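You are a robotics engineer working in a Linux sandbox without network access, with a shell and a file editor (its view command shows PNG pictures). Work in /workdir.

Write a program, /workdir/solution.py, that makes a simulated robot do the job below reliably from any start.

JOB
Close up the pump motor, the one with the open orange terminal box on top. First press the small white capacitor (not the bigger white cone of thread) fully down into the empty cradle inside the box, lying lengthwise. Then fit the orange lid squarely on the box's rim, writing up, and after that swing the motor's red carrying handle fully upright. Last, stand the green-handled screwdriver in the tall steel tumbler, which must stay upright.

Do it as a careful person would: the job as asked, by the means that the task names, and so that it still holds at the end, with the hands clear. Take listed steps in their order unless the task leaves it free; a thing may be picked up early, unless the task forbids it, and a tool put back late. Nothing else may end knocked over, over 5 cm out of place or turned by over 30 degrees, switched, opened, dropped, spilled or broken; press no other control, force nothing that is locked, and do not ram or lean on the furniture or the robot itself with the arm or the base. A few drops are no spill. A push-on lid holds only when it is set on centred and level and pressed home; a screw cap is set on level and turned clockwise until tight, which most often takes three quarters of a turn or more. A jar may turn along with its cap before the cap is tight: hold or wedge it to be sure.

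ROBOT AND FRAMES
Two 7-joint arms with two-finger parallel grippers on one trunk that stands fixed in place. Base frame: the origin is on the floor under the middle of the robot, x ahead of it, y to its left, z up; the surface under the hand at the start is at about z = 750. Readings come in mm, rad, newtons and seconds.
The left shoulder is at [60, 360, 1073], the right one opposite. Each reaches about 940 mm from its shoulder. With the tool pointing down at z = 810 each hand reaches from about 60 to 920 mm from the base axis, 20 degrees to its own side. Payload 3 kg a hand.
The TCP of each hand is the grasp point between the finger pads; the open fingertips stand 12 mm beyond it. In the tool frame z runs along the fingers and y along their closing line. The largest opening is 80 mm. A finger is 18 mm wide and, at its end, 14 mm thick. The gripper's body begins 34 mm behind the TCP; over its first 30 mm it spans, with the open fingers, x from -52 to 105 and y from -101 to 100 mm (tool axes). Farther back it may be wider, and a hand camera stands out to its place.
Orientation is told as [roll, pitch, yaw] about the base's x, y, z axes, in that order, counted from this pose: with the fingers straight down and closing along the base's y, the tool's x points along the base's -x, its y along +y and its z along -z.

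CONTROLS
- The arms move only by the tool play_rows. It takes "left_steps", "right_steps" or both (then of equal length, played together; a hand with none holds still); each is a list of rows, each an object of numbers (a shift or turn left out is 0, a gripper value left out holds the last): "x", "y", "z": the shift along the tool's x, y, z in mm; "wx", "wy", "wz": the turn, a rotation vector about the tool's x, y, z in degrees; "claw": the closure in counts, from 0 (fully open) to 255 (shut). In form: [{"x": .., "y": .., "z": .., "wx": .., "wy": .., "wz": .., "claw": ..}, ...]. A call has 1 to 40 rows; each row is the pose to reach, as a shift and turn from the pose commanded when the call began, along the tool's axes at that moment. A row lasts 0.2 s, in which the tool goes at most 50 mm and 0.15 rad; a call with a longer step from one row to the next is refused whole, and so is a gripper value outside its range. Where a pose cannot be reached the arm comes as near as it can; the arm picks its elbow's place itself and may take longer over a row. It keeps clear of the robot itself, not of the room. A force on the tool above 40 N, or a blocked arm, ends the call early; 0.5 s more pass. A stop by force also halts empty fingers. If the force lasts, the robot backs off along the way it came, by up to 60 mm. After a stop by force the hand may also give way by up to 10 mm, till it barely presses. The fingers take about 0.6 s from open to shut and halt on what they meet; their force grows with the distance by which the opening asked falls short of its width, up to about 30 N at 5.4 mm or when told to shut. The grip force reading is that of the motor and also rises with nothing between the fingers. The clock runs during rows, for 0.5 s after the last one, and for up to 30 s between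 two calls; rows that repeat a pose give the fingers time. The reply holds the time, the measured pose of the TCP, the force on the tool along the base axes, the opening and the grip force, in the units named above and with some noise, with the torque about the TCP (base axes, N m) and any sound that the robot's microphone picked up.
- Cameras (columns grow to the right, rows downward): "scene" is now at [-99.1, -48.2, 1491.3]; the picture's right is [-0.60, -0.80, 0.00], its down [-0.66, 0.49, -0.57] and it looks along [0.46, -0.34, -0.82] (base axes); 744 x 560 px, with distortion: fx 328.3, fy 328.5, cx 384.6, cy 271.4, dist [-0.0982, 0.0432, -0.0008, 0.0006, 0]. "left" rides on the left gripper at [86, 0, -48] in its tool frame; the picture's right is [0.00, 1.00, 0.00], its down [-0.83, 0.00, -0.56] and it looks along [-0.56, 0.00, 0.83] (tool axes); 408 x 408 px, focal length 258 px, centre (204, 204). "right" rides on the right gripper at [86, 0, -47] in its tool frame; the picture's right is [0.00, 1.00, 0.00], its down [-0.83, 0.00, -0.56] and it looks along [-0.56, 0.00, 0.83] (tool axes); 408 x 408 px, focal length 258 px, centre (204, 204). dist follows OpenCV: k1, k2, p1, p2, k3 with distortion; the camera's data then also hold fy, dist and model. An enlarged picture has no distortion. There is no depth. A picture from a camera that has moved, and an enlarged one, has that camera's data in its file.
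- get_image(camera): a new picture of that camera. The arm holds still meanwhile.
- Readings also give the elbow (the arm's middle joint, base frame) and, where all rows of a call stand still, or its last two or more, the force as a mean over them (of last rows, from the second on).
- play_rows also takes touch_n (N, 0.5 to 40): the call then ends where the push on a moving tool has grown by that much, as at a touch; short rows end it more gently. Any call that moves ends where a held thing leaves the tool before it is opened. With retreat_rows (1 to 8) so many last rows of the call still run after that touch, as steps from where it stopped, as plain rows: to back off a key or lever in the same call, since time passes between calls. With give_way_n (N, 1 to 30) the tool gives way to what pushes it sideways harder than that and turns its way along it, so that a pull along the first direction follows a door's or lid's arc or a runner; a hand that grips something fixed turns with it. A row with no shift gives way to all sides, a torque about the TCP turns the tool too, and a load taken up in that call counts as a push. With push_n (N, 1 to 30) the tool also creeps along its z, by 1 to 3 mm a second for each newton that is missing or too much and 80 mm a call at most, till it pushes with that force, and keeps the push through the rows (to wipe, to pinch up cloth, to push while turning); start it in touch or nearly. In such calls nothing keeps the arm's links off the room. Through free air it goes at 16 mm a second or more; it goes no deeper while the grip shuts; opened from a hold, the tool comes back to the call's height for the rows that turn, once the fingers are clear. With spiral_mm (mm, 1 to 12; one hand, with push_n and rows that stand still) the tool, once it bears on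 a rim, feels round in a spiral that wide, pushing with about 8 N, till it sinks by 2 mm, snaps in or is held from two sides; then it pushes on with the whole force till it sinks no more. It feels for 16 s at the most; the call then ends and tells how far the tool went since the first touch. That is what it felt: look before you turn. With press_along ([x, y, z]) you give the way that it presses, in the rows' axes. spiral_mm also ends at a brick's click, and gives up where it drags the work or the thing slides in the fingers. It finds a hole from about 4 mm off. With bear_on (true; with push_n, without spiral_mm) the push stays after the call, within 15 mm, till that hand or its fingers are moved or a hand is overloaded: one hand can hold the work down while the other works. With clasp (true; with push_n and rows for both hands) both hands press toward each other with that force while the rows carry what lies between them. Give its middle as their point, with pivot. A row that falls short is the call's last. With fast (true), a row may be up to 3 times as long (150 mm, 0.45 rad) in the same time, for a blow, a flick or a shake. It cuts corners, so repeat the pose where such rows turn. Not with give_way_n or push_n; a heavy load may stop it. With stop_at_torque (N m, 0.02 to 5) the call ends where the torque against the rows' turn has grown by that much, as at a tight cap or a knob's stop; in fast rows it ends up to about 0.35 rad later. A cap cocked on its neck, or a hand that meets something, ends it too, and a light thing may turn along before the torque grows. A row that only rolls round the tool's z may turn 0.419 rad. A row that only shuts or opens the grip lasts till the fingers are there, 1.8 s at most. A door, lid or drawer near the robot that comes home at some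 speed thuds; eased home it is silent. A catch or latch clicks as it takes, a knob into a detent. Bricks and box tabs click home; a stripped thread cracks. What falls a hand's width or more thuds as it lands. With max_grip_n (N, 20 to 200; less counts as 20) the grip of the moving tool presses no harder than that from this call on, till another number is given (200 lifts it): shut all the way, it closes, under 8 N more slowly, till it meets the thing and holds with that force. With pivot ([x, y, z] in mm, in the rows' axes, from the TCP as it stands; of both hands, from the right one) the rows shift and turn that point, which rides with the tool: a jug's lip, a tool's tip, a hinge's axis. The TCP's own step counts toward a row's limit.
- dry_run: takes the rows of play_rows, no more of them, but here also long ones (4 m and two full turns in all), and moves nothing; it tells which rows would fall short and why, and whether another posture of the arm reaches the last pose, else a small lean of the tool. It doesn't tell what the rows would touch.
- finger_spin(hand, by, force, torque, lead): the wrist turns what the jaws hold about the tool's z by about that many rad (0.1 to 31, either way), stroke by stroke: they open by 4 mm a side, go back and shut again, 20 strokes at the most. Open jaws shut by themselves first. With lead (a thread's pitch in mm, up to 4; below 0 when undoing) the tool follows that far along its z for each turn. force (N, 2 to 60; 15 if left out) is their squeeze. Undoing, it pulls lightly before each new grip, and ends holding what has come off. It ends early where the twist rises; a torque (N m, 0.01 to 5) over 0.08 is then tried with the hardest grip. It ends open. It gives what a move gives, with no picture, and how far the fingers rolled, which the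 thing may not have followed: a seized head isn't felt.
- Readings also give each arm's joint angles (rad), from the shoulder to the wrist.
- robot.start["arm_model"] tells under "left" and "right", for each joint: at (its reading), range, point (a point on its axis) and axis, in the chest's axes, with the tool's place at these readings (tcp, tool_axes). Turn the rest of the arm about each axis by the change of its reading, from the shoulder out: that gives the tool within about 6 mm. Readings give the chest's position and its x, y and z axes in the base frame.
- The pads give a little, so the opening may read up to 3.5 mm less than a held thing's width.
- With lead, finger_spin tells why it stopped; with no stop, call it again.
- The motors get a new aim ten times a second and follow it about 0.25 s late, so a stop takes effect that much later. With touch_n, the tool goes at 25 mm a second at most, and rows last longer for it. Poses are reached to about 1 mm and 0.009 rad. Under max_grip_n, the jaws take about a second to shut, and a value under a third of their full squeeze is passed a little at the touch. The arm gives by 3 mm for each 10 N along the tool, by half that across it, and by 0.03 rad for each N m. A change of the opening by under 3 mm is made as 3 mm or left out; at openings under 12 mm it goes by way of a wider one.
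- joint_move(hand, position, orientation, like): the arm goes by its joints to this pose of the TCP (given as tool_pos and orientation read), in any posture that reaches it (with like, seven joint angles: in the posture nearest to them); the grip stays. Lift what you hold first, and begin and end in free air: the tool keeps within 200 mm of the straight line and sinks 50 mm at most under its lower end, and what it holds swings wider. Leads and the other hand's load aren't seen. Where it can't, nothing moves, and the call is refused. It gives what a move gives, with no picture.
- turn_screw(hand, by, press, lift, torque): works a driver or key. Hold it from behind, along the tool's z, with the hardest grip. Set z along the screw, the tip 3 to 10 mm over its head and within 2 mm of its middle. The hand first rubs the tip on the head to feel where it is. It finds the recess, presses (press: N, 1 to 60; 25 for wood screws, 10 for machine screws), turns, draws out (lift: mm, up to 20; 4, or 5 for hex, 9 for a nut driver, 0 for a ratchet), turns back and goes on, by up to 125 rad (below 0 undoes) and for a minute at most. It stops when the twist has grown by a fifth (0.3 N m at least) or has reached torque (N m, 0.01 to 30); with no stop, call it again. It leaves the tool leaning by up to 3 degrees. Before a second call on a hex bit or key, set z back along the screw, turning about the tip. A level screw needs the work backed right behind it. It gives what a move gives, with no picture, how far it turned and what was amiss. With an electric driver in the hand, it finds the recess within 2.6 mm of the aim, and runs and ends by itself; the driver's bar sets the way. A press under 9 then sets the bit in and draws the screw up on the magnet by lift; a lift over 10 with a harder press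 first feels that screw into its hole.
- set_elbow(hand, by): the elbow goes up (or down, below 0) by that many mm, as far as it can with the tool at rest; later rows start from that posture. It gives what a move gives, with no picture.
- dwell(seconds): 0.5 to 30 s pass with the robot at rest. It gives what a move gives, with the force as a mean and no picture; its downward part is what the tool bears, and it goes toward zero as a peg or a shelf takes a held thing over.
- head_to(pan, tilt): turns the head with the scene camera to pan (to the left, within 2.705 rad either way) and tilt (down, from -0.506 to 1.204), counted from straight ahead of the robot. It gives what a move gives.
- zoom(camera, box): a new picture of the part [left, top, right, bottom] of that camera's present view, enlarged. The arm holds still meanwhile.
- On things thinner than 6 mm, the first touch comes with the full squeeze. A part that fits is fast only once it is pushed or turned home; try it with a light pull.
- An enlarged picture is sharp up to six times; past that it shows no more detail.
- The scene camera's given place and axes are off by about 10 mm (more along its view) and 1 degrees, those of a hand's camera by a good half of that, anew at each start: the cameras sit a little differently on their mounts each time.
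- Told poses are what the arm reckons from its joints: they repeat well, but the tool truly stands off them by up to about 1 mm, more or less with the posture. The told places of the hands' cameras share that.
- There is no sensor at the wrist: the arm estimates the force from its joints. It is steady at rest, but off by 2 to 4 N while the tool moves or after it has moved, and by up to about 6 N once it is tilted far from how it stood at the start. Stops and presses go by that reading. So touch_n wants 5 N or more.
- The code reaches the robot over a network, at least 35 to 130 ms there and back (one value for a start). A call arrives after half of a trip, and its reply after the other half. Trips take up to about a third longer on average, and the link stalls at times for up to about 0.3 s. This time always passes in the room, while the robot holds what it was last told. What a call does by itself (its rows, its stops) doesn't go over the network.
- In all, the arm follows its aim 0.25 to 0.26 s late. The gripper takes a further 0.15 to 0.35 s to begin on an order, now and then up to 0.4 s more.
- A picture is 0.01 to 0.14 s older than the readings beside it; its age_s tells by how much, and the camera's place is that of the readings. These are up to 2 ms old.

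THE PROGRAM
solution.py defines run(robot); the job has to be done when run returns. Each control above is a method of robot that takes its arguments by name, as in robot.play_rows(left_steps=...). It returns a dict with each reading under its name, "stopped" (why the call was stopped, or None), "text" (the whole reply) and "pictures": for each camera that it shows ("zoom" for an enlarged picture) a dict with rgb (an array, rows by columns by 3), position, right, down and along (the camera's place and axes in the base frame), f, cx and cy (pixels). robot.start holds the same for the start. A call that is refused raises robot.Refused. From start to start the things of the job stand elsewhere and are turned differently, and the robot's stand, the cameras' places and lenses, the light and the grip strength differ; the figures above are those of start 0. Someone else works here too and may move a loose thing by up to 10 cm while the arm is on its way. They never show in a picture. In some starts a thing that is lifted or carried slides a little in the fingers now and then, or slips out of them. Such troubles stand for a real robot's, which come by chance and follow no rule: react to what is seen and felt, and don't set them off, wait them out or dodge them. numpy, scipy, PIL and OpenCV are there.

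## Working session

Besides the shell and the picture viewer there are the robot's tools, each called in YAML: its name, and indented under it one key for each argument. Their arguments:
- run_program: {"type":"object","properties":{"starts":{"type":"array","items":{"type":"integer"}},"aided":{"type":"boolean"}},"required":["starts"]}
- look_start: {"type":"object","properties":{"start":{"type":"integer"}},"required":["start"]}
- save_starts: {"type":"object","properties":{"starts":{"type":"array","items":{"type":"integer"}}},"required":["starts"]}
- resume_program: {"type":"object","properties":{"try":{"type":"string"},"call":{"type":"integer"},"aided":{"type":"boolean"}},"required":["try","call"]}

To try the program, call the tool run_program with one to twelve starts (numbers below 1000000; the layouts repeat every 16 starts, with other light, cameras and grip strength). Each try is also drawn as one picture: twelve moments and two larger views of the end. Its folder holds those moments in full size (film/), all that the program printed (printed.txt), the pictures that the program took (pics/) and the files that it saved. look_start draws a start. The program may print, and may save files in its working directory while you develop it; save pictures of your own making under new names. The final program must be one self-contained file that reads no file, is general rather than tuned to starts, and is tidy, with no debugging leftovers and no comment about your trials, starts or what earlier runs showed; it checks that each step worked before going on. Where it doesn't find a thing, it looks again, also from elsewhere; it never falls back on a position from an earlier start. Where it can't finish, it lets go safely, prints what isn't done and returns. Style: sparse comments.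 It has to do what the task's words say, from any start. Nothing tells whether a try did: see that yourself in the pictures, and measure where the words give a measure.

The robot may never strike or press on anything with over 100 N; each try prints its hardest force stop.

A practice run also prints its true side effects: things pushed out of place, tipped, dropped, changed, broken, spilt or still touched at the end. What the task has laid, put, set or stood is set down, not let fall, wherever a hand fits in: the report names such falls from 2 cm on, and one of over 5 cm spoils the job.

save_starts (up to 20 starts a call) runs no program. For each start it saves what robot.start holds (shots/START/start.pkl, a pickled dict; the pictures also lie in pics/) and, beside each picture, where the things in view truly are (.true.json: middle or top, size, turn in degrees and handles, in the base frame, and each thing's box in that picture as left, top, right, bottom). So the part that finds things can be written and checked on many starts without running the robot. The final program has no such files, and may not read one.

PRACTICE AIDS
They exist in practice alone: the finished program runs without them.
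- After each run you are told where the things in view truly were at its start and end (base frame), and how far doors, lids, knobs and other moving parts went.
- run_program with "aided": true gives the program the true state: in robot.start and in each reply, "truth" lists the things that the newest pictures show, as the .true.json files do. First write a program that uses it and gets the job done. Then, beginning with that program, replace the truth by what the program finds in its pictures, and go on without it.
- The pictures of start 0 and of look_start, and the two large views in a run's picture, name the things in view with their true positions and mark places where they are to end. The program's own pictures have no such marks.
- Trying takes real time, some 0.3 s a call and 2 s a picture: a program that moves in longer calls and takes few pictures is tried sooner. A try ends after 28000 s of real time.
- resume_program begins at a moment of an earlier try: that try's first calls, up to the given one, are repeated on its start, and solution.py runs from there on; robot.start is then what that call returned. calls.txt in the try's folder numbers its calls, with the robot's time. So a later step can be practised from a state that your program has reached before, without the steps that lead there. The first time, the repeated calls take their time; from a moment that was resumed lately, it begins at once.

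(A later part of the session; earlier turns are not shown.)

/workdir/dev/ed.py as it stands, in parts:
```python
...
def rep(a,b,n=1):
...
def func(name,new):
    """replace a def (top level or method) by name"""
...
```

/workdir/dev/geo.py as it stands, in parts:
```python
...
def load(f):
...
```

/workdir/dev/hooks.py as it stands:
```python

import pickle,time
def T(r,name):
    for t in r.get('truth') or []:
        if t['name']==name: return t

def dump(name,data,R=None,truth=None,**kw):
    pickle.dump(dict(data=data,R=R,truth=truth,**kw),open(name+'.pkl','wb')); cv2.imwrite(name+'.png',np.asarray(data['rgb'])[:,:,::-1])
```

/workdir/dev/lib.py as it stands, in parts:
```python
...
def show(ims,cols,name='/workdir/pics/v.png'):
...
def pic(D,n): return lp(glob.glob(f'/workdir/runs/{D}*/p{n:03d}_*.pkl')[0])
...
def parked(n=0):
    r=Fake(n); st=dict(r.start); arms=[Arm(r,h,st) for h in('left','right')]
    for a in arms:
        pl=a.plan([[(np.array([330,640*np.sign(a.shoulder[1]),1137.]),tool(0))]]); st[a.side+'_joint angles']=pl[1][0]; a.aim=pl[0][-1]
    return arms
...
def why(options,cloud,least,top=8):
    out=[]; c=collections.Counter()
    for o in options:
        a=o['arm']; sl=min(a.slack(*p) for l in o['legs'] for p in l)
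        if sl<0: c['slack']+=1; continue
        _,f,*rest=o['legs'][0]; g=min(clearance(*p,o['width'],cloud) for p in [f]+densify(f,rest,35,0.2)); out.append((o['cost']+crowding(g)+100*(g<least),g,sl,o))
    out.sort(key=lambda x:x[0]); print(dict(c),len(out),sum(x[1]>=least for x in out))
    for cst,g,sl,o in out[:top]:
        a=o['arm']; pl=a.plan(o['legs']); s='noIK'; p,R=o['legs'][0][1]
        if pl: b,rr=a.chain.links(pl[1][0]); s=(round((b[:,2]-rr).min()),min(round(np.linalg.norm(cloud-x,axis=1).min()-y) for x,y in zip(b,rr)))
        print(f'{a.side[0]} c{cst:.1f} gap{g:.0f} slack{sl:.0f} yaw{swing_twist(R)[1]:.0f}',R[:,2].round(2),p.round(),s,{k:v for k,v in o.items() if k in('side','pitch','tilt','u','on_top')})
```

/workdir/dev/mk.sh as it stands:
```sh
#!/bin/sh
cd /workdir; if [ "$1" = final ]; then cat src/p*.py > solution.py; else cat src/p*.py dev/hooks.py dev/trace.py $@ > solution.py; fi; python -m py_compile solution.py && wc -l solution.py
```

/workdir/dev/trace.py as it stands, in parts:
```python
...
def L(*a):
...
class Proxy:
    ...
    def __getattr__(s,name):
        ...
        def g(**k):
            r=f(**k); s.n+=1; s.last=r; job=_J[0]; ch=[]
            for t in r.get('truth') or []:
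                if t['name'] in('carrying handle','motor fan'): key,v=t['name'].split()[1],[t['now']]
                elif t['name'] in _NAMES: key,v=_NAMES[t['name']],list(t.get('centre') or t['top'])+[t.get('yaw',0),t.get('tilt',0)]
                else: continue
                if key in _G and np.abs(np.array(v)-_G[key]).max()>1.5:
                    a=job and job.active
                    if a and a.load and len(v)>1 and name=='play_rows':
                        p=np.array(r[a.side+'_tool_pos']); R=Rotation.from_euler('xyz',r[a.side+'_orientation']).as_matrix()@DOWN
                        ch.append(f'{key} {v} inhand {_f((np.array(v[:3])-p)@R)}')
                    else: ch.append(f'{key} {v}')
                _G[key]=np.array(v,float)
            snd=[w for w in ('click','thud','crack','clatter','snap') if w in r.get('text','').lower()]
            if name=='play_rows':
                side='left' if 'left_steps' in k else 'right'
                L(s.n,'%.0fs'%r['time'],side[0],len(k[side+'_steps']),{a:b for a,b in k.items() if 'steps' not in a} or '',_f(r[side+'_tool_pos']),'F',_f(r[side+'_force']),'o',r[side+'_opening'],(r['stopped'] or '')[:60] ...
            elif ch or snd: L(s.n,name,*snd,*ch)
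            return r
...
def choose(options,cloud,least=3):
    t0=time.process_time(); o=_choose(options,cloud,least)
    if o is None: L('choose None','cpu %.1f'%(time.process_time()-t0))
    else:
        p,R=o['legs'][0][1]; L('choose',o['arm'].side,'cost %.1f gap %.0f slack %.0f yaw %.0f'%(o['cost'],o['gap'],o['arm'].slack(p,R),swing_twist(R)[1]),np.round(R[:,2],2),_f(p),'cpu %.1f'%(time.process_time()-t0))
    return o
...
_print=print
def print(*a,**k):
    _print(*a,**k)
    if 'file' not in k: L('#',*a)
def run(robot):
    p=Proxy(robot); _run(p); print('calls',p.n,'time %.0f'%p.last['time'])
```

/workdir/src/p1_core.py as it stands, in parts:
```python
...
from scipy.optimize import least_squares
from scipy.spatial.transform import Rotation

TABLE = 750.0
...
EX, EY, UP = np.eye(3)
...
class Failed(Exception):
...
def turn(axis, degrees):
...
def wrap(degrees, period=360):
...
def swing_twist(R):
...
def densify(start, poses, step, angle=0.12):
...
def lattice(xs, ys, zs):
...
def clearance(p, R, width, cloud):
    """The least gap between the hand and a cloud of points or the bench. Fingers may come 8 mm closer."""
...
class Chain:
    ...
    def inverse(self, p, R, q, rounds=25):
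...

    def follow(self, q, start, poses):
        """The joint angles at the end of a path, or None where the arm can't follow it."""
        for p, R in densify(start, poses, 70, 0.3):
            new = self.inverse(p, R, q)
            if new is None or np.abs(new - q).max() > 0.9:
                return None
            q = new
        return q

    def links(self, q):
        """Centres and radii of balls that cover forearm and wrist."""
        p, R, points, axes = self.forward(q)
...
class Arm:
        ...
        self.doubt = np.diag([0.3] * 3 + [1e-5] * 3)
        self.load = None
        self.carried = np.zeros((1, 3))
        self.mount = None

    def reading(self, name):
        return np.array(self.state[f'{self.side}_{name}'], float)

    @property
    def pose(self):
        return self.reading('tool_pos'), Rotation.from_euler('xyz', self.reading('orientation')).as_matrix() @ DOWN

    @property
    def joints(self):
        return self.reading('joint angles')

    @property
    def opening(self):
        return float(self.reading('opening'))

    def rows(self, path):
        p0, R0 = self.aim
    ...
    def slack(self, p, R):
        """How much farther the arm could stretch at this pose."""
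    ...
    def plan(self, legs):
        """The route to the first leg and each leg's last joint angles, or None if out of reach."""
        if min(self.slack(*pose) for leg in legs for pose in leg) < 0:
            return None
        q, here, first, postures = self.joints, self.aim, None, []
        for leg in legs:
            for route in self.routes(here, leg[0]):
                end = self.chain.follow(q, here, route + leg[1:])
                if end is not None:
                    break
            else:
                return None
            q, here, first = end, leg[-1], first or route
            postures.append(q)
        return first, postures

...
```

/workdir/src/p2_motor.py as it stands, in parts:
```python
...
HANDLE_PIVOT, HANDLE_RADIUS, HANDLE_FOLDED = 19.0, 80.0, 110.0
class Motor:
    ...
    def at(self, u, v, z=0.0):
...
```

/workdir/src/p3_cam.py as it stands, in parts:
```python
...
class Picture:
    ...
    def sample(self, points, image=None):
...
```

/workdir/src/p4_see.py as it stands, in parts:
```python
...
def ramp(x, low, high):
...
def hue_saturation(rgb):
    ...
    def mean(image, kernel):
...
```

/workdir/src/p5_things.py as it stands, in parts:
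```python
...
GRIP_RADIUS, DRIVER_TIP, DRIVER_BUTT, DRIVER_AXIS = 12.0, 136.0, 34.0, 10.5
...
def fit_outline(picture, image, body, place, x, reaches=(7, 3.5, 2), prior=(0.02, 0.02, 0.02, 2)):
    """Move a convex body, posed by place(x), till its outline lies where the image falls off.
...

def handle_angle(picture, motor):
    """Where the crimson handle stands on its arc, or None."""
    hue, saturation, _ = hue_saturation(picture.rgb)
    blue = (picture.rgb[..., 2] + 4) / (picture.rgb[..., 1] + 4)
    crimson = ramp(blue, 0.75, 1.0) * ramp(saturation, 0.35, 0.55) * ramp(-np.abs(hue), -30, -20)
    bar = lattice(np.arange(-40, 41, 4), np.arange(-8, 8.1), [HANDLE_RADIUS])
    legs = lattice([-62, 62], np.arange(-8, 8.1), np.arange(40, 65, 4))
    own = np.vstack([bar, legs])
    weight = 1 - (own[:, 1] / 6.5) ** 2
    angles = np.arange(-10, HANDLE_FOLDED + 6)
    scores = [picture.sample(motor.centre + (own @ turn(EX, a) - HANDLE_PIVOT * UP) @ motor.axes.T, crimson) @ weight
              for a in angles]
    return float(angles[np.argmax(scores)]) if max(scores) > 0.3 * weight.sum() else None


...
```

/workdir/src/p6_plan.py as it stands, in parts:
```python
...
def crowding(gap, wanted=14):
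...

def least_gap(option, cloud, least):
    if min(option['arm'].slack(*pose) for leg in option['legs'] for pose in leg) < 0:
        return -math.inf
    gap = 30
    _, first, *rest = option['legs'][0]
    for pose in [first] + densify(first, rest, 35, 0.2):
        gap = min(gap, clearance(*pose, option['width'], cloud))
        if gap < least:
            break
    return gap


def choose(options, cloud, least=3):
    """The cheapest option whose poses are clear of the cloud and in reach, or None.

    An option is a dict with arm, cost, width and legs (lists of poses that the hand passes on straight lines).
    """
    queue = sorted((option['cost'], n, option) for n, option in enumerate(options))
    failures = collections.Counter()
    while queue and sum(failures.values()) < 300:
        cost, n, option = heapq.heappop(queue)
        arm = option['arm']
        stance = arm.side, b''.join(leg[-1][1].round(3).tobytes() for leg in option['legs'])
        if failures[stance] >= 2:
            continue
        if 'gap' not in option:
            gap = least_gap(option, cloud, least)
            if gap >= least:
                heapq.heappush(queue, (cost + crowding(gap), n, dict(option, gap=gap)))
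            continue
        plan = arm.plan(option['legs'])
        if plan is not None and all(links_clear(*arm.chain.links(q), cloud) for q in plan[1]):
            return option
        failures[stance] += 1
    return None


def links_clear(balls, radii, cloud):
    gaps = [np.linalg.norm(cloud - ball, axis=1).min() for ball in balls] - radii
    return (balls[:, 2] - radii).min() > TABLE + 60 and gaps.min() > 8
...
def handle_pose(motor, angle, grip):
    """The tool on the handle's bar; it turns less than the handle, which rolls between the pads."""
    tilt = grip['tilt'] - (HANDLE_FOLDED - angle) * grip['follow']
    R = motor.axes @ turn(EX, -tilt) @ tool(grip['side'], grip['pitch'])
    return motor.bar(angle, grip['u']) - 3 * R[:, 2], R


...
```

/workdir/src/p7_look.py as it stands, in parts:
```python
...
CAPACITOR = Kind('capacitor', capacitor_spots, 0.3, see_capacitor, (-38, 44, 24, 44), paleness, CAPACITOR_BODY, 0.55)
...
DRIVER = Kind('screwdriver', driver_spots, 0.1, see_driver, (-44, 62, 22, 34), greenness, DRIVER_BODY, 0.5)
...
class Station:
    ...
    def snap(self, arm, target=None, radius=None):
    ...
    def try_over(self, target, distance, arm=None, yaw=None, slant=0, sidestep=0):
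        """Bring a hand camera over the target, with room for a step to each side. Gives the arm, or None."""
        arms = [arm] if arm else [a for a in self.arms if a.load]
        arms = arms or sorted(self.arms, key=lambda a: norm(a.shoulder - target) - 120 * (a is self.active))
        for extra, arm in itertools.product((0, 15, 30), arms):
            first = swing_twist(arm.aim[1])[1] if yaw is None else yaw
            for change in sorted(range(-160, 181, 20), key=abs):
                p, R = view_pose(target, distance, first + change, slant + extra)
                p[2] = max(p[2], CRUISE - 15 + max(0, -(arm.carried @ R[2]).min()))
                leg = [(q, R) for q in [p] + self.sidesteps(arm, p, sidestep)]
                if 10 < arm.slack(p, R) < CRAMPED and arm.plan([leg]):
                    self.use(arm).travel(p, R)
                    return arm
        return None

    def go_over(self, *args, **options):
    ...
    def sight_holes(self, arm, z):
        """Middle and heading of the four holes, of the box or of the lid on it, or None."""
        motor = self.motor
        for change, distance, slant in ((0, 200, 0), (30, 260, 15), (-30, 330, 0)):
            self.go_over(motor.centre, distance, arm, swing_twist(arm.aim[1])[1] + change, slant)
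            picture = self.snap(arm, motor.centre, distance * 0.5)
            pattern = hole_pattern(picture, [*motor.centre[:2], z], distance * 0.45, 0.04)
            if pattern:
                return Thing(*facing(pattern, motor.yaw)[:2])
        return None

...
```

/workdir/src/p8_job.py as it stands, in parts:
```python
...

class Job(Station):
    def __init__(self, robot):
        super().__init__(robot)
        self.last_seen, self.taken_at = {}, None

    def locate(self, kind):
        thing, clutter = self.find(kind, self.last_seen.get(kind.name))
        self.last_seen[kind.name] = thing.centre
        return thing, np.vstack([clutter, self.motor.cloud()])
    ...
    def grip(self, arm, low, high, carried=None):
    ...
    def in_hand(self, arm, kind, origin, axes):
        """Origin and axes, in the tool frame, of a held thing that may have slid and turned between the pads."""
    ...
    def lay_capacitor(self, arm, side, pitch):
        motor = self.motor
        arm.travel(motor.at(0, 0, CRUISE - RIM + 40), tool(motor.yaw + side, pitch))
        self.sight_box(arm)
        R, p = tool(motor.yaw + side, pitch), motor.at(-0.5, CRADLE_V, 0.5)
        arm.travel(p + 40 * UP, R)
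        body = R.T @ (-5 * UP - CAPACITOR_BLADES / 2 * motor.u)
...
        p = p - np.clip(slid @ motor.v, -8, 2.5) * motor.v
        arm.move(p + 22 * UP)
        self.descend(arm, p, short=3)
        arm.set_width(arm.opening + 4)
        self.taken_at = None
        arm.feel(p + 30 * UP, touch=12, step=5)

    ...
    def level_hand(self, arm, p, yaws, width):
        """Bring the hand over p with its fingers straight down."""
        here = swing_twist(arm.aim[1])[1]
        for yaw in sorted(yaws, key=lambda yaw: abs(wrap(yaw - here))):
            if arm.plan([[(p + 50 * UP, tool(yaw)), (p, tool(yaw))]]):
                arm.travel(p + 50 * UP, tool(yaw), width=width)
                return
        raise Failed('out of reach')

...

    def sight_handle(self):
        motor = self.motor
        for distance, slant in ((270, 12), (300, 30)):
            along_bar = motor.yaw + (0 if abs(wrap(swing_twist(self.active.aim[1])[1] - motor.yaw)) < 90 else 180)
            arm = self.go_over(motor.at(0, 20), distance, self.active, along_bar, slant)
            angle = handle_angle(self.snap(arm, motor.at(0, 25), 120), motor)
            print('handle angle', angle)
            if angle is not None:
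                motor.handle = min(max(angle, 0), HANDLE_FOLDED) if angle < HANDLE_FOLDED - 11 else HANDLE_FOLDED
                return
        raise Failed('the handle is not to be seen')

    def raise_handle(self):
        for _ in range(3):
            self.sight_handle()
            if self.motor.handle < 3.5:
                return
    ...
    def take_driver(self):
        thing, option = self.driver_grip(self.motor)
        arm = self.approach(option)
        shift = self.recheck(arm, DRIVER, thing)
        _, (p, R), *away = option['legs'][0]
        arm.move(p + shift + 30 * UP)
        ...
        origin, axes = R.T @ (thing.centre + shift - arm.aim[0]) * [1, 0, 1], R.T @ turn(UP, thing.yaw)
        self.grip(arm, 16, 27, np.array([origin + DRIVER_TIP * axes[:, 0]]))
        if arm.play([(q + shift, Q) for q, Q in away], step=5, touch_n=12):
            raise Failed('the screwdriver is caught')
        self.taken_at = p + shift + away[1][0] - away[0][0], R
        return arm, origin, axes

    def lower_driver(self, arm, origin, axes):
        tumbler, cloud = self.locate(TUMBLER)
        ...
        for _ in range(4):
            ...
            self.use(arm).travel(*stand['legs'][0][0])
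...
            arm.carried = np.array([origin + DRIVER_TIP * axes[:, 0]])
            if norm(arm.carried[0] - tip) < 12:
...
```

```bash
cd /workdir; dev/mk.sh; sed -n '/> lower_driver/,$p' runs/017_start30/trace.txt | cut -c1-330; ls runs/017_start28/*sight_handle*; ls runs/017_start30/film | tr '\n' ' '; python - <<'EOF'
import json,glob
f=sorted(glob.glob('/workdir/shots/0/pics/*scene*.true.json'))[0]
d=json.load(open(f)); d=d if isinstance(d,list) else d.get('things',d)
for t in d:
    if t['name'] in('terminal box lid','new capacitor','steel tumbler'): print(t)
EOF
```

```text
1665 solution.py
> lower_driver
> find tumbler
172 319s l 21  [445.1, -290.2, 1088.8] F [2.2, 0.3, -1.0] o 22.6  sd [398.0, -293.0, 1041.0, -176.0, 38] inhand [-60.3, -0.3, 29.6]
175 320s l 2  [401.9, -279.1, 1088.4] F [2.1, -0.5, -1.0] o 22.6  sd [355.0, -282.0, 1041.0, -176.0, 38] inhand [-60.0, -0.3, 29.3]
177 321s l 2  [457.1, -246.9, 1089.0] F [1.6, -1.2, 0.0] o 22.6  sd [410.0, -250.0, 1041.0, -176.0, 38] inhand [-60.3, -0.0, 29.9]
< find ([510.1, -283.3, 864.0], 0.0, 326) cpu 0.6
choose left cost 0.1 gap 23 slack 152 yaw 120 [ 0.48 -0.82 -0.31] [505.5, -275.4, 968.9] cpu 0.0
179 326s l 20  [505.4, -274.9, 1048.9] F [0.3, -1.8, 0.4] o 22.6  sd [510.0, -283.0, 982.0, 146.0, 90] inhand [-60.6, -0.2, 29.8]
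# in hand [-0.7 -0.   0.1] share 0.57
181 334s l 35 {'touch_n': 6} [520.2, -301.1, 900.9] F [1.1, -2.2, 0.6] o 22.6 stopped in row 35 (left hand): the force on the tool changed lid [530.0, 22.0, 912.0, 101.0, 0] inhand [-147.8, -170.5, -231.7] handle [-5.1] sd [515.0, -291.0, 834.0, 120.0, 73] inhand [-61.5, -0.3, 28.8]
# stand True [ 0.19748426 -0.54955921 -2.81284778]
182 335s l 1  [519.6, -300.9, 901.6] F [1.0, -2.0, 0.6] o 44.9  sd [516.0, -293.0, 832.0, 122.0, 67]
183 337s l 5  [497.6, -261.4, 932.6] F [1.5, -2.4, 1.0] o 44.9 
184 340s l 11  [476.8, -227.4, 1070.2] F [1.7, -1.2, 1.1] o 44.9 
186 345s l 23  [491.7, -261.0, 1077.5] F [2.5, -1.1, 0.6] o 44.9 
187 348s l 10  [497.6, -272.7, 1079.3] F [2.2, 0.1, 0.7] o 44.9 
189 354s l 25  [330.2, 640.1, 1139.3] F [1.8, -1.3, 0.2] o 44.9 
# calls 189 time 354
runs/017_start28/p113_sight_handle.pkl
runs/017_start28/p121_sight_handle.pkl
runs/017_start28/p132_sight_handle.pkl
00_0s.png 01_14s.png 02_41s.png 03_61s.png 04_91s.png 05_111s.png 06_145s.png 07_174s.png 08_211s.png 09_250s.png 10_300s.png 11_354s.png {'name': 'new capacitor', 'centre': [585.0, -54.0, 766.0], 'size': [64.0, 31.0, 31.0], 'yaw': -105.0, 'tilt': 0, 'foot_top_z': [750.0, 781.0], 'box': [230, 251, 255, 267]}
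{'name': 'terminal box lid', 'centre': [385.0, -5.0, 763.0], 'size': [110.0, 86.0, 27.0], 'yaw': -94.0, 'tilt': 0, 'foot_top_z': [750.0, 777.0], 'box': [231, 299, 283, 346]}
{'name': 'steel tumbler', 'centre': [383.0, -504.0, 807.0], 'size': [76.0, 74.0, 114.0], 'yaw': 90.0, 'tilt': 0, 'foot_top_z': [750.0, 864.0], 'box': [400, 197, 428, 241]}
```

```bash
cd /workdir; cat > dev/t.py <<'EOF'
exec(open('/workdir/dev/lib.py').read())
ims=[]
for D,n in(('017_start28',113),('017_start28',121),('017_start28',132)):
    p=pic(D,n); hue,sat,_=hue_saturation(p.rgb); blue=(p.rgb[...,2]+4)/(p.rgb[...,1]+4)
    cr=ramp(blue,0.75,1.0)*ramp(sat,0.35,0.55)*ramp(-np.abs(hue),-30,-20); ims+=[p.rgb,cr*255]
show(ims[::2]+ims[1::2],3)
EOF
python dev/t.py
```

```text
(no output)
```

View /workdir/pics/v.png

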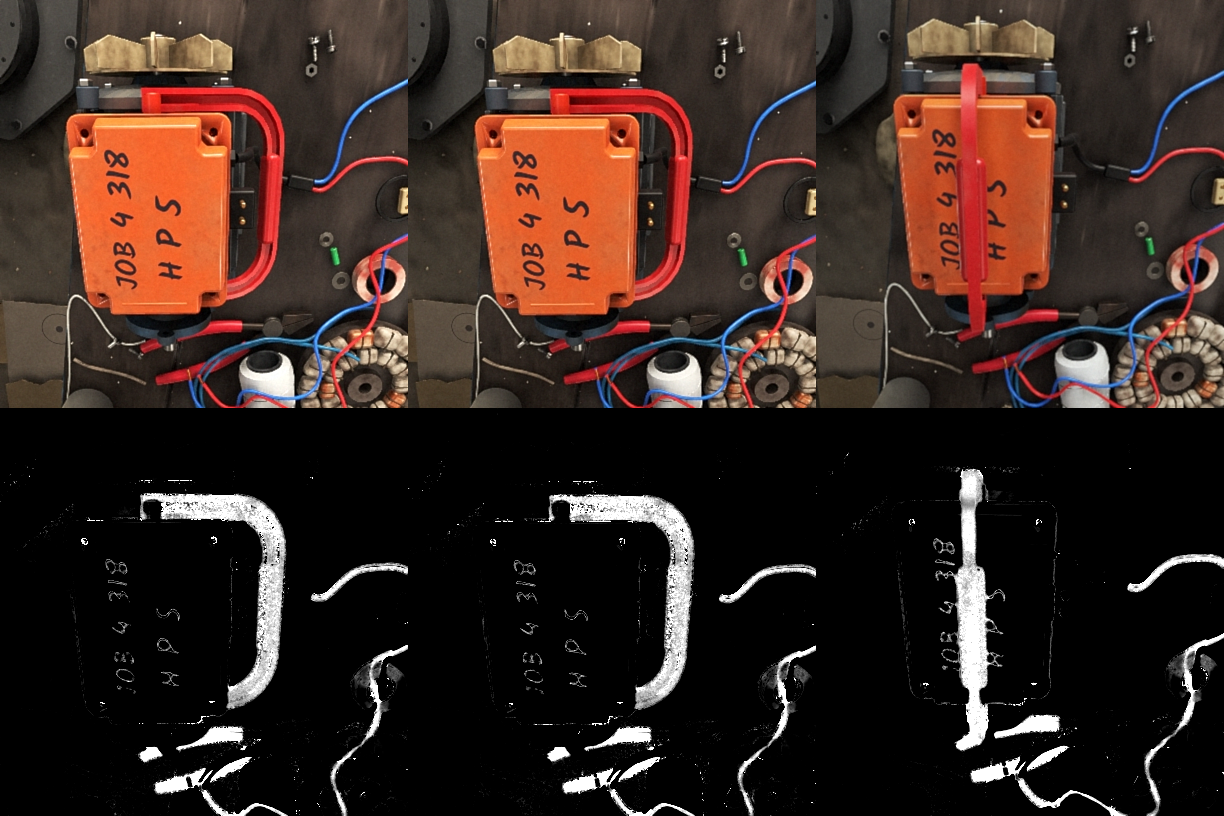

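```bash
cd /workdir/dev; cat > e.py <<'EOF'
from ed import *
func('handle_angle','''
def crimson(rgb):
    hue, saturation, _ = hue_saturation(rgb)
    blue = (rgb[..., 2] + 4) / (rgb[..., 1] + 4)
    return ramp(blue, 0.75, 1.0) * ramp(saturation, 0.35, 0.55) * ramp(-np.abs(hue), -30, -20)


def handle_angle(pictures, motor):
    """Where on its arc all the pictures show the handle, or None."""
    bar = lattice(np.arange(-40, 41, 4), np.arange(-8, 8.1), [HANDLE_RADIUS])
    legs = lattice([-62, 62], np.arange(-8, 8.1), np.arange(40, 65, 4))
    own = np.vstack([bar, legs])
    weight = 1 - (own[:, 1] / 6.5) ** 2
    angles = np.arange(-10, HANDLE_FOLDED + 6)
    points = np.array([motor.centre + (own @ turn(EX, a) - HANDLE_PIVOT * UP) @ motor.axes.T for a in angles])
    scores = np.array([picture.sample(points, crimson(picture.rgb)) @ weight for picture in pictures]) / weight.sum()
    best = np.argmax(scores.min(0) + scores.mean(0))
    return float(angles[best]) if scores[:, best].min() > 0.25 else None
''')
func('sight_handle','''
    def sight_handle(self):
        motor = self.motor
        for distance, slant in ((270, 12), (300, 30)):
            pictures = []
            for v in (65, 0):
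                along_bar = motor.yaw + (0 if abs(wrap(self.active.yaw - motor.yaw)) < 90 else 180)
                arm = self.go_over(motor.at(0, v), distance, self.active, along_bar, slant)
                pictures.append(self.snap(arm, motor.at(0, 25), 120))
            angle = handle_angle(pictures, motor)
            print('handle angle', angle)
            if angle is not None:
                motor.handle = max(angle, 0) if angle < HANDLE_FOLDED - 11 else HANDLE_FOLDED
                return
        raise Failed('the handle is not to be seen')
''')
rep('''    @property
    def joints(self):''','''    @property
    def yaw(self):
        return swing_twist(self.aim[1])[1]

    @property
    def joints(self):''')
rep('swing_twist(arm.aim[1])[1] if yaw','arm.yaw if yaw')
rep('swing_twist(arm.aim[1])[1] + change','arm.yaw + change')
rep('''        here = swing_twist(arm.aim[1])[1]
        for yaw in sorted(yaws, key=lambda yaw: abs(wrap(yaw - here))):''','''        for yaw in sorted(yaws, key=lambda yaw: abs(wrap(yaw - arm.yaw))):''')
func('follow','''
    def follow(self, q, start, poses):
        """The joint angles along a path, or None where the arm can't follow it."""
        postures = []
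        for p, R in densify(start, poses, 70, 0.3):
            last, q = q, self.inverse(p, R, q)
            if q is None or np.abs(q - last).max() > 0.9:
                return None
            postures.append(q)
        return postures
''')
rep('''        """The route to the first leg and each leg's last joint angles, or None if out of reach."""''','''        """The route to the first leg and the joint angles all along the way, or None if out of reach."""''')
rep('''                end = self.chain.follow(q, here, route + leg[1:])
                if end is not None:
                    break
            else:
                return None
            q, here, first = end, leg[-1], first or route
            postures.append(q)
''','''                found = self.chain.follow(q, here, route + leg[1:])
                if found:
                    break
            else:
                return None
            q, here, first = found[-1], leg[-1], first or route
            postures += found
''')
func('links_clear','')
func('least_gap','''
def hand_gap(option, cloud, least):
    if min(option['arm'].slack(*pose) for leg in option['legs'] for pose in leg) < 0:
        return -math.inf
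    gap = 30
    _, first, *rest = option['legs'][0]
    for pose in [first] + densify(first, rest, 35, 0.2):
        gap = min(gap, clearance(*pose, option['width'], cloud))
        if gap < least:
            break
    return gap


def link_gap(option, tree):
    arm = option['arm']
    plan = arm.plan(option['legs'])
    if plan is None:
        return -math.inf
    return min((np.minimum(tree.query(balls)[0], balls[:, 2] - TABLE - 50) - radii).min()
               for balls, radii in map(arm.chain.links, plan[1]))
''')
func('choose','''
def choose(options, cloud, least=3):
    """The cheapest option that is in reach and clear of the cloud, or None.

    An option is a dict with arm, cost, width and legs (lists of poses that the hand passes on straight lines).
    Narrow gaps add to the cost; they are only measured for options that come to the head of the queue.
    """
    queue = sorted((option['cost'], n, 0, option) for n, option in enumerate(options))
    tree, tries = cKDTree(cloud), collections.Counter()
    while queue:
        cost, n, stage, option = heapq.heappop(queue)
        if stage == 2:
            return option
        stance = option['arm'].side, b''.join(leg[-1][1].round(3).tobytes() for leg in option['legs'])
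        if tries[stance] >= 2 or len(tries) >= 150:
            continue
        if stage == 0:
            gap = hand_gap(option, cloud, least)
            if gap >= least:
                heapq.heappush(queue, (cost + crowding(gap), n, 1, option))
        else:
            tries[stance] += 1
            gap = link_gap(option, tree)
            if gap >= 8:
                heapq.heappush(queue, (cost + crowding(gap, 60) / 40, n, 2, option))
    return None
''')
rep('from scipy.spatial.transform','from scipy.spatial import cKDTree\nfrom scipy.spatial.transform')
rep('''        self.grip(arm, 16, 27, np.array([origin + DRIVER_TIP * axes[:, 0]]))
''','''        self.grip(arm, 16, 27, np.array([origin + DRIVER_TIP * axes[:, 0]]))
        bias = self.slide(arm, DRIVER, origin, axes)
''')
rep('        return arm, origin, axes\n','        return arm, origin, axes, bias\n')
func('in_hand','''
    def slide(self, arm, kind, origin, axes):
        """How far a held thing has slid (x, z) and turned (about y) between the pads, or None if not seen."""
        picture, (p, R) = self.snap(arm), arm.pose

        def place(x):
            return p + R @ slid(origin, x), R @ turn(EY, x[2]) @ axes

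        x, share = fit_outline(picture, kind.paint(picture.rgb), kind.body, place, np.zeros(3),
                               (10, 6, 3.5, 2), (0.1, 10, 0.1, 1))
        print(f'in hand {x.round(1)} share {share:.2f}')
        return x if share > 0.3 else np.zeros(3)
''')
rep(''' between the pads, or None if not seen."""''',''' between the pads."""''')
rep('''class Job(Station):''','''def slid(point, by):
    return turn(EY, by[2]) @ point + [by[0], 0, by[1]]


class Job(Station):''')
rep('''        slid = R @ (self.in_hand(arm, CAPACITOR, body, R.T @ motor.axes)[0] - body)
        p = p - np.clip(slid @ motor.v, -8, 2.5) * motor.v
''','''        off = R @ (slid(body, self.slide(arm, CAPACITOR, body, R.T @ motor.axes)) - body)
        p = p - np.clip(off @ motor.v, -8, 2.5) * motor.v
''')
rep('def lower_driver(self, arm, origin, axes):','def lower_driver(self, arm, origin, axes, bias):')
rep('''            origin, axes = self.in_hand(arm, DRIVER, origin, axes)
''','''            by = self.slide(arm, DRIVER, origin, axes) - bias
            origin, axes = slid(origin, by), turn(EY, by[2]) @ axes
''')
EOF
python e.py; cd ..; python - <<'EOF'
s=open('/workdir/dev/trace.py').read()
s=s.replace("""L('choose',o['arm'].side,'cost %.1f gap %.0f slack %.0f yaw %.0f'%(o['cost'],o['gap'],""","""L('choose',o['arm'].side,'cost %.1f gap %.0f links %.0f slack %.0f yaw %.0f'%(o['cost'],hand_gap(o,cloud,-99),link_gap(o,cKDTree(cloud)),""")
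s=s.replace("""    _print(*a,**k)
    if 'file' not in k: L('#',*a)""","""    if 'file' in k or not str(a[0]).startswith(('recheck','in hand','capacitor u','height','lid off','lid height','handle angle','rake','stand ','calls')) and a[0]!='stand': _print(*a,**k)
    if 'file' not in k: L('#',*a)""")
s=s.replace("""            if name=='play_rows':
                side='left' if 'left_steps' in k else 'right'
""","""            if name=='play_rows':
                side='left' if 'left_steps' in k else 'right'
                _print(s.n,side,*r[side+'_joint angles'],*r[side+'_tool_pos'],*r[side+'_orientation'],file=_jl)
""").replace("_G={};","_G={}; _jl=open('joints.txt','w');")
s=s.replace("print('calls',p.n,'time %.0f'%p.last['time'])","print('calls',p.n,'time %.0f'%p.last['time']); _jl.close()")
open('/workdir/dev/trace.py','w').write(s)
s=open('/workdir/dev/lib.py').read().replace("st[a.side+'_joint angles']=pl[1][0]","st[a.side+'_joint angles']=pl[1][-1]").replace("a.chain.links(pl[1][0])","a.chain.links(pl[1][-1])")
open('/workdir/dev/lib.py','w').write(s)
EOF
sed -n '/^def hand_gap/,/^def choose/p' src/p6_plan.py | tail -5; sed -n '/return None$/,/^def capacitor_grips/p' src/p6_plan.py | tail -6; dev/mk.sh
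```

```text
    return min((np.minimum(tree.query(balls)[0], balls[:, 2] - TABLE - 50) - radii).min()
               for balls, radii in map(arm.chain.links, plan[1]))


def choose(options, cloud, least=3):
    return None



def capacitor_grips(arms, motor, centre, yaw):
1688 solution.py
```

```bash
cd /workdir/dev; cat > e.py <<'EOF'
from ed import *
rep('def slide(self, arm, kind, origin, axes):','def slide(self, arm, kind, origin, axes, bias=0):')
rep('return x if share > 0.3 else np.zeros(3)','return (x - bias) * (share > 0.3)')
rep('self.slide(arm, DRIVER, origin, axes) - bias','self.slide(arm, DRIVER, origin, axes, bias)')
rep('return None\n\n\n\ndef capacitor_grips','return None\n\n\ndef capacitor_grips')
EOF
python e.py; cd ..; dev/mk.sh; for f in runs/01[4567]*/trace.txt; do awk -v f=$f '/ o (79|80)\.[0-9]|zoom|get_image/ && / (cap|lid|sd|tum|box) \[/ {print f": "$0}' $f | cut -c1-170; done | head -20
```

```text
1687 solution.py
runs/015_start2/trace.txt: 187 get_image sd [513.0, -287.0, 985.0, -151.0, 90]
runs/016_start8/trace.txt: 209 get_image sd [484.0, -417.0, 984.0, 94.0, 90]
```

```bash
cd /workdir; for d in runs/01[67]*; do echo -n "${d#runs/} "; awk '/^> find/{k=substr($3,1,3)} /^< find/{ if(!(k in s)){s[k]=1; gsub(/[\[\](),]/," "); printf "%s %.0f,%.0f  ",k,$3,$4}}' $d/trace.txt; echo; done
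```

```text
016_start1 scr 851,114  cap 619,421  lid 511,306  tum 490,-242  
016_start11 scr 901,-136  cap 752,20  lid 546,27  tum 537,-405  
016_start2 scr 850,10  cap 698,167  lid 493,189  tum 510,-288  
016_start3 scr 800,-137  
016_start7 scr 800,-186  cap 608,-57  lid 482,5  tum 442,-562  
016_start8 scr 850,-86  cap 701,69  lid 502,68  tum 485,-417  
017_start19 scr 800,-136  cap 564,171  lid 481,21  tum 458,-435  
017_start20 scr 748,-185  cap 598,-30  lid 426,7  tum 409,-486  
017_start21 scr 851,114  cap 701,270  lid 510,294  tum 512,-184  
017_start22 scr 848,114  cap 698,271  lid 536,296  
017_start25 scr 849,114  cap 699,271  lid 511,309  tum 512,-185  
017_start26 scr 800,-136  cap 651,22  lid 486,50  tum 461,-438  
017_start28 scr 800,-136  cap 650,21  lid 501,63  tum 432,-395  
017_start29 scr 750,-187  cap 479,63  lid 438,-17  tum 412,-486  
017_start30 scr 850,14  cap 700,171  lid 546,198  tum 512,-286  
017_start31 scr 800,-137  cap 650,20  lid 466,33  tum 460,-435  
```

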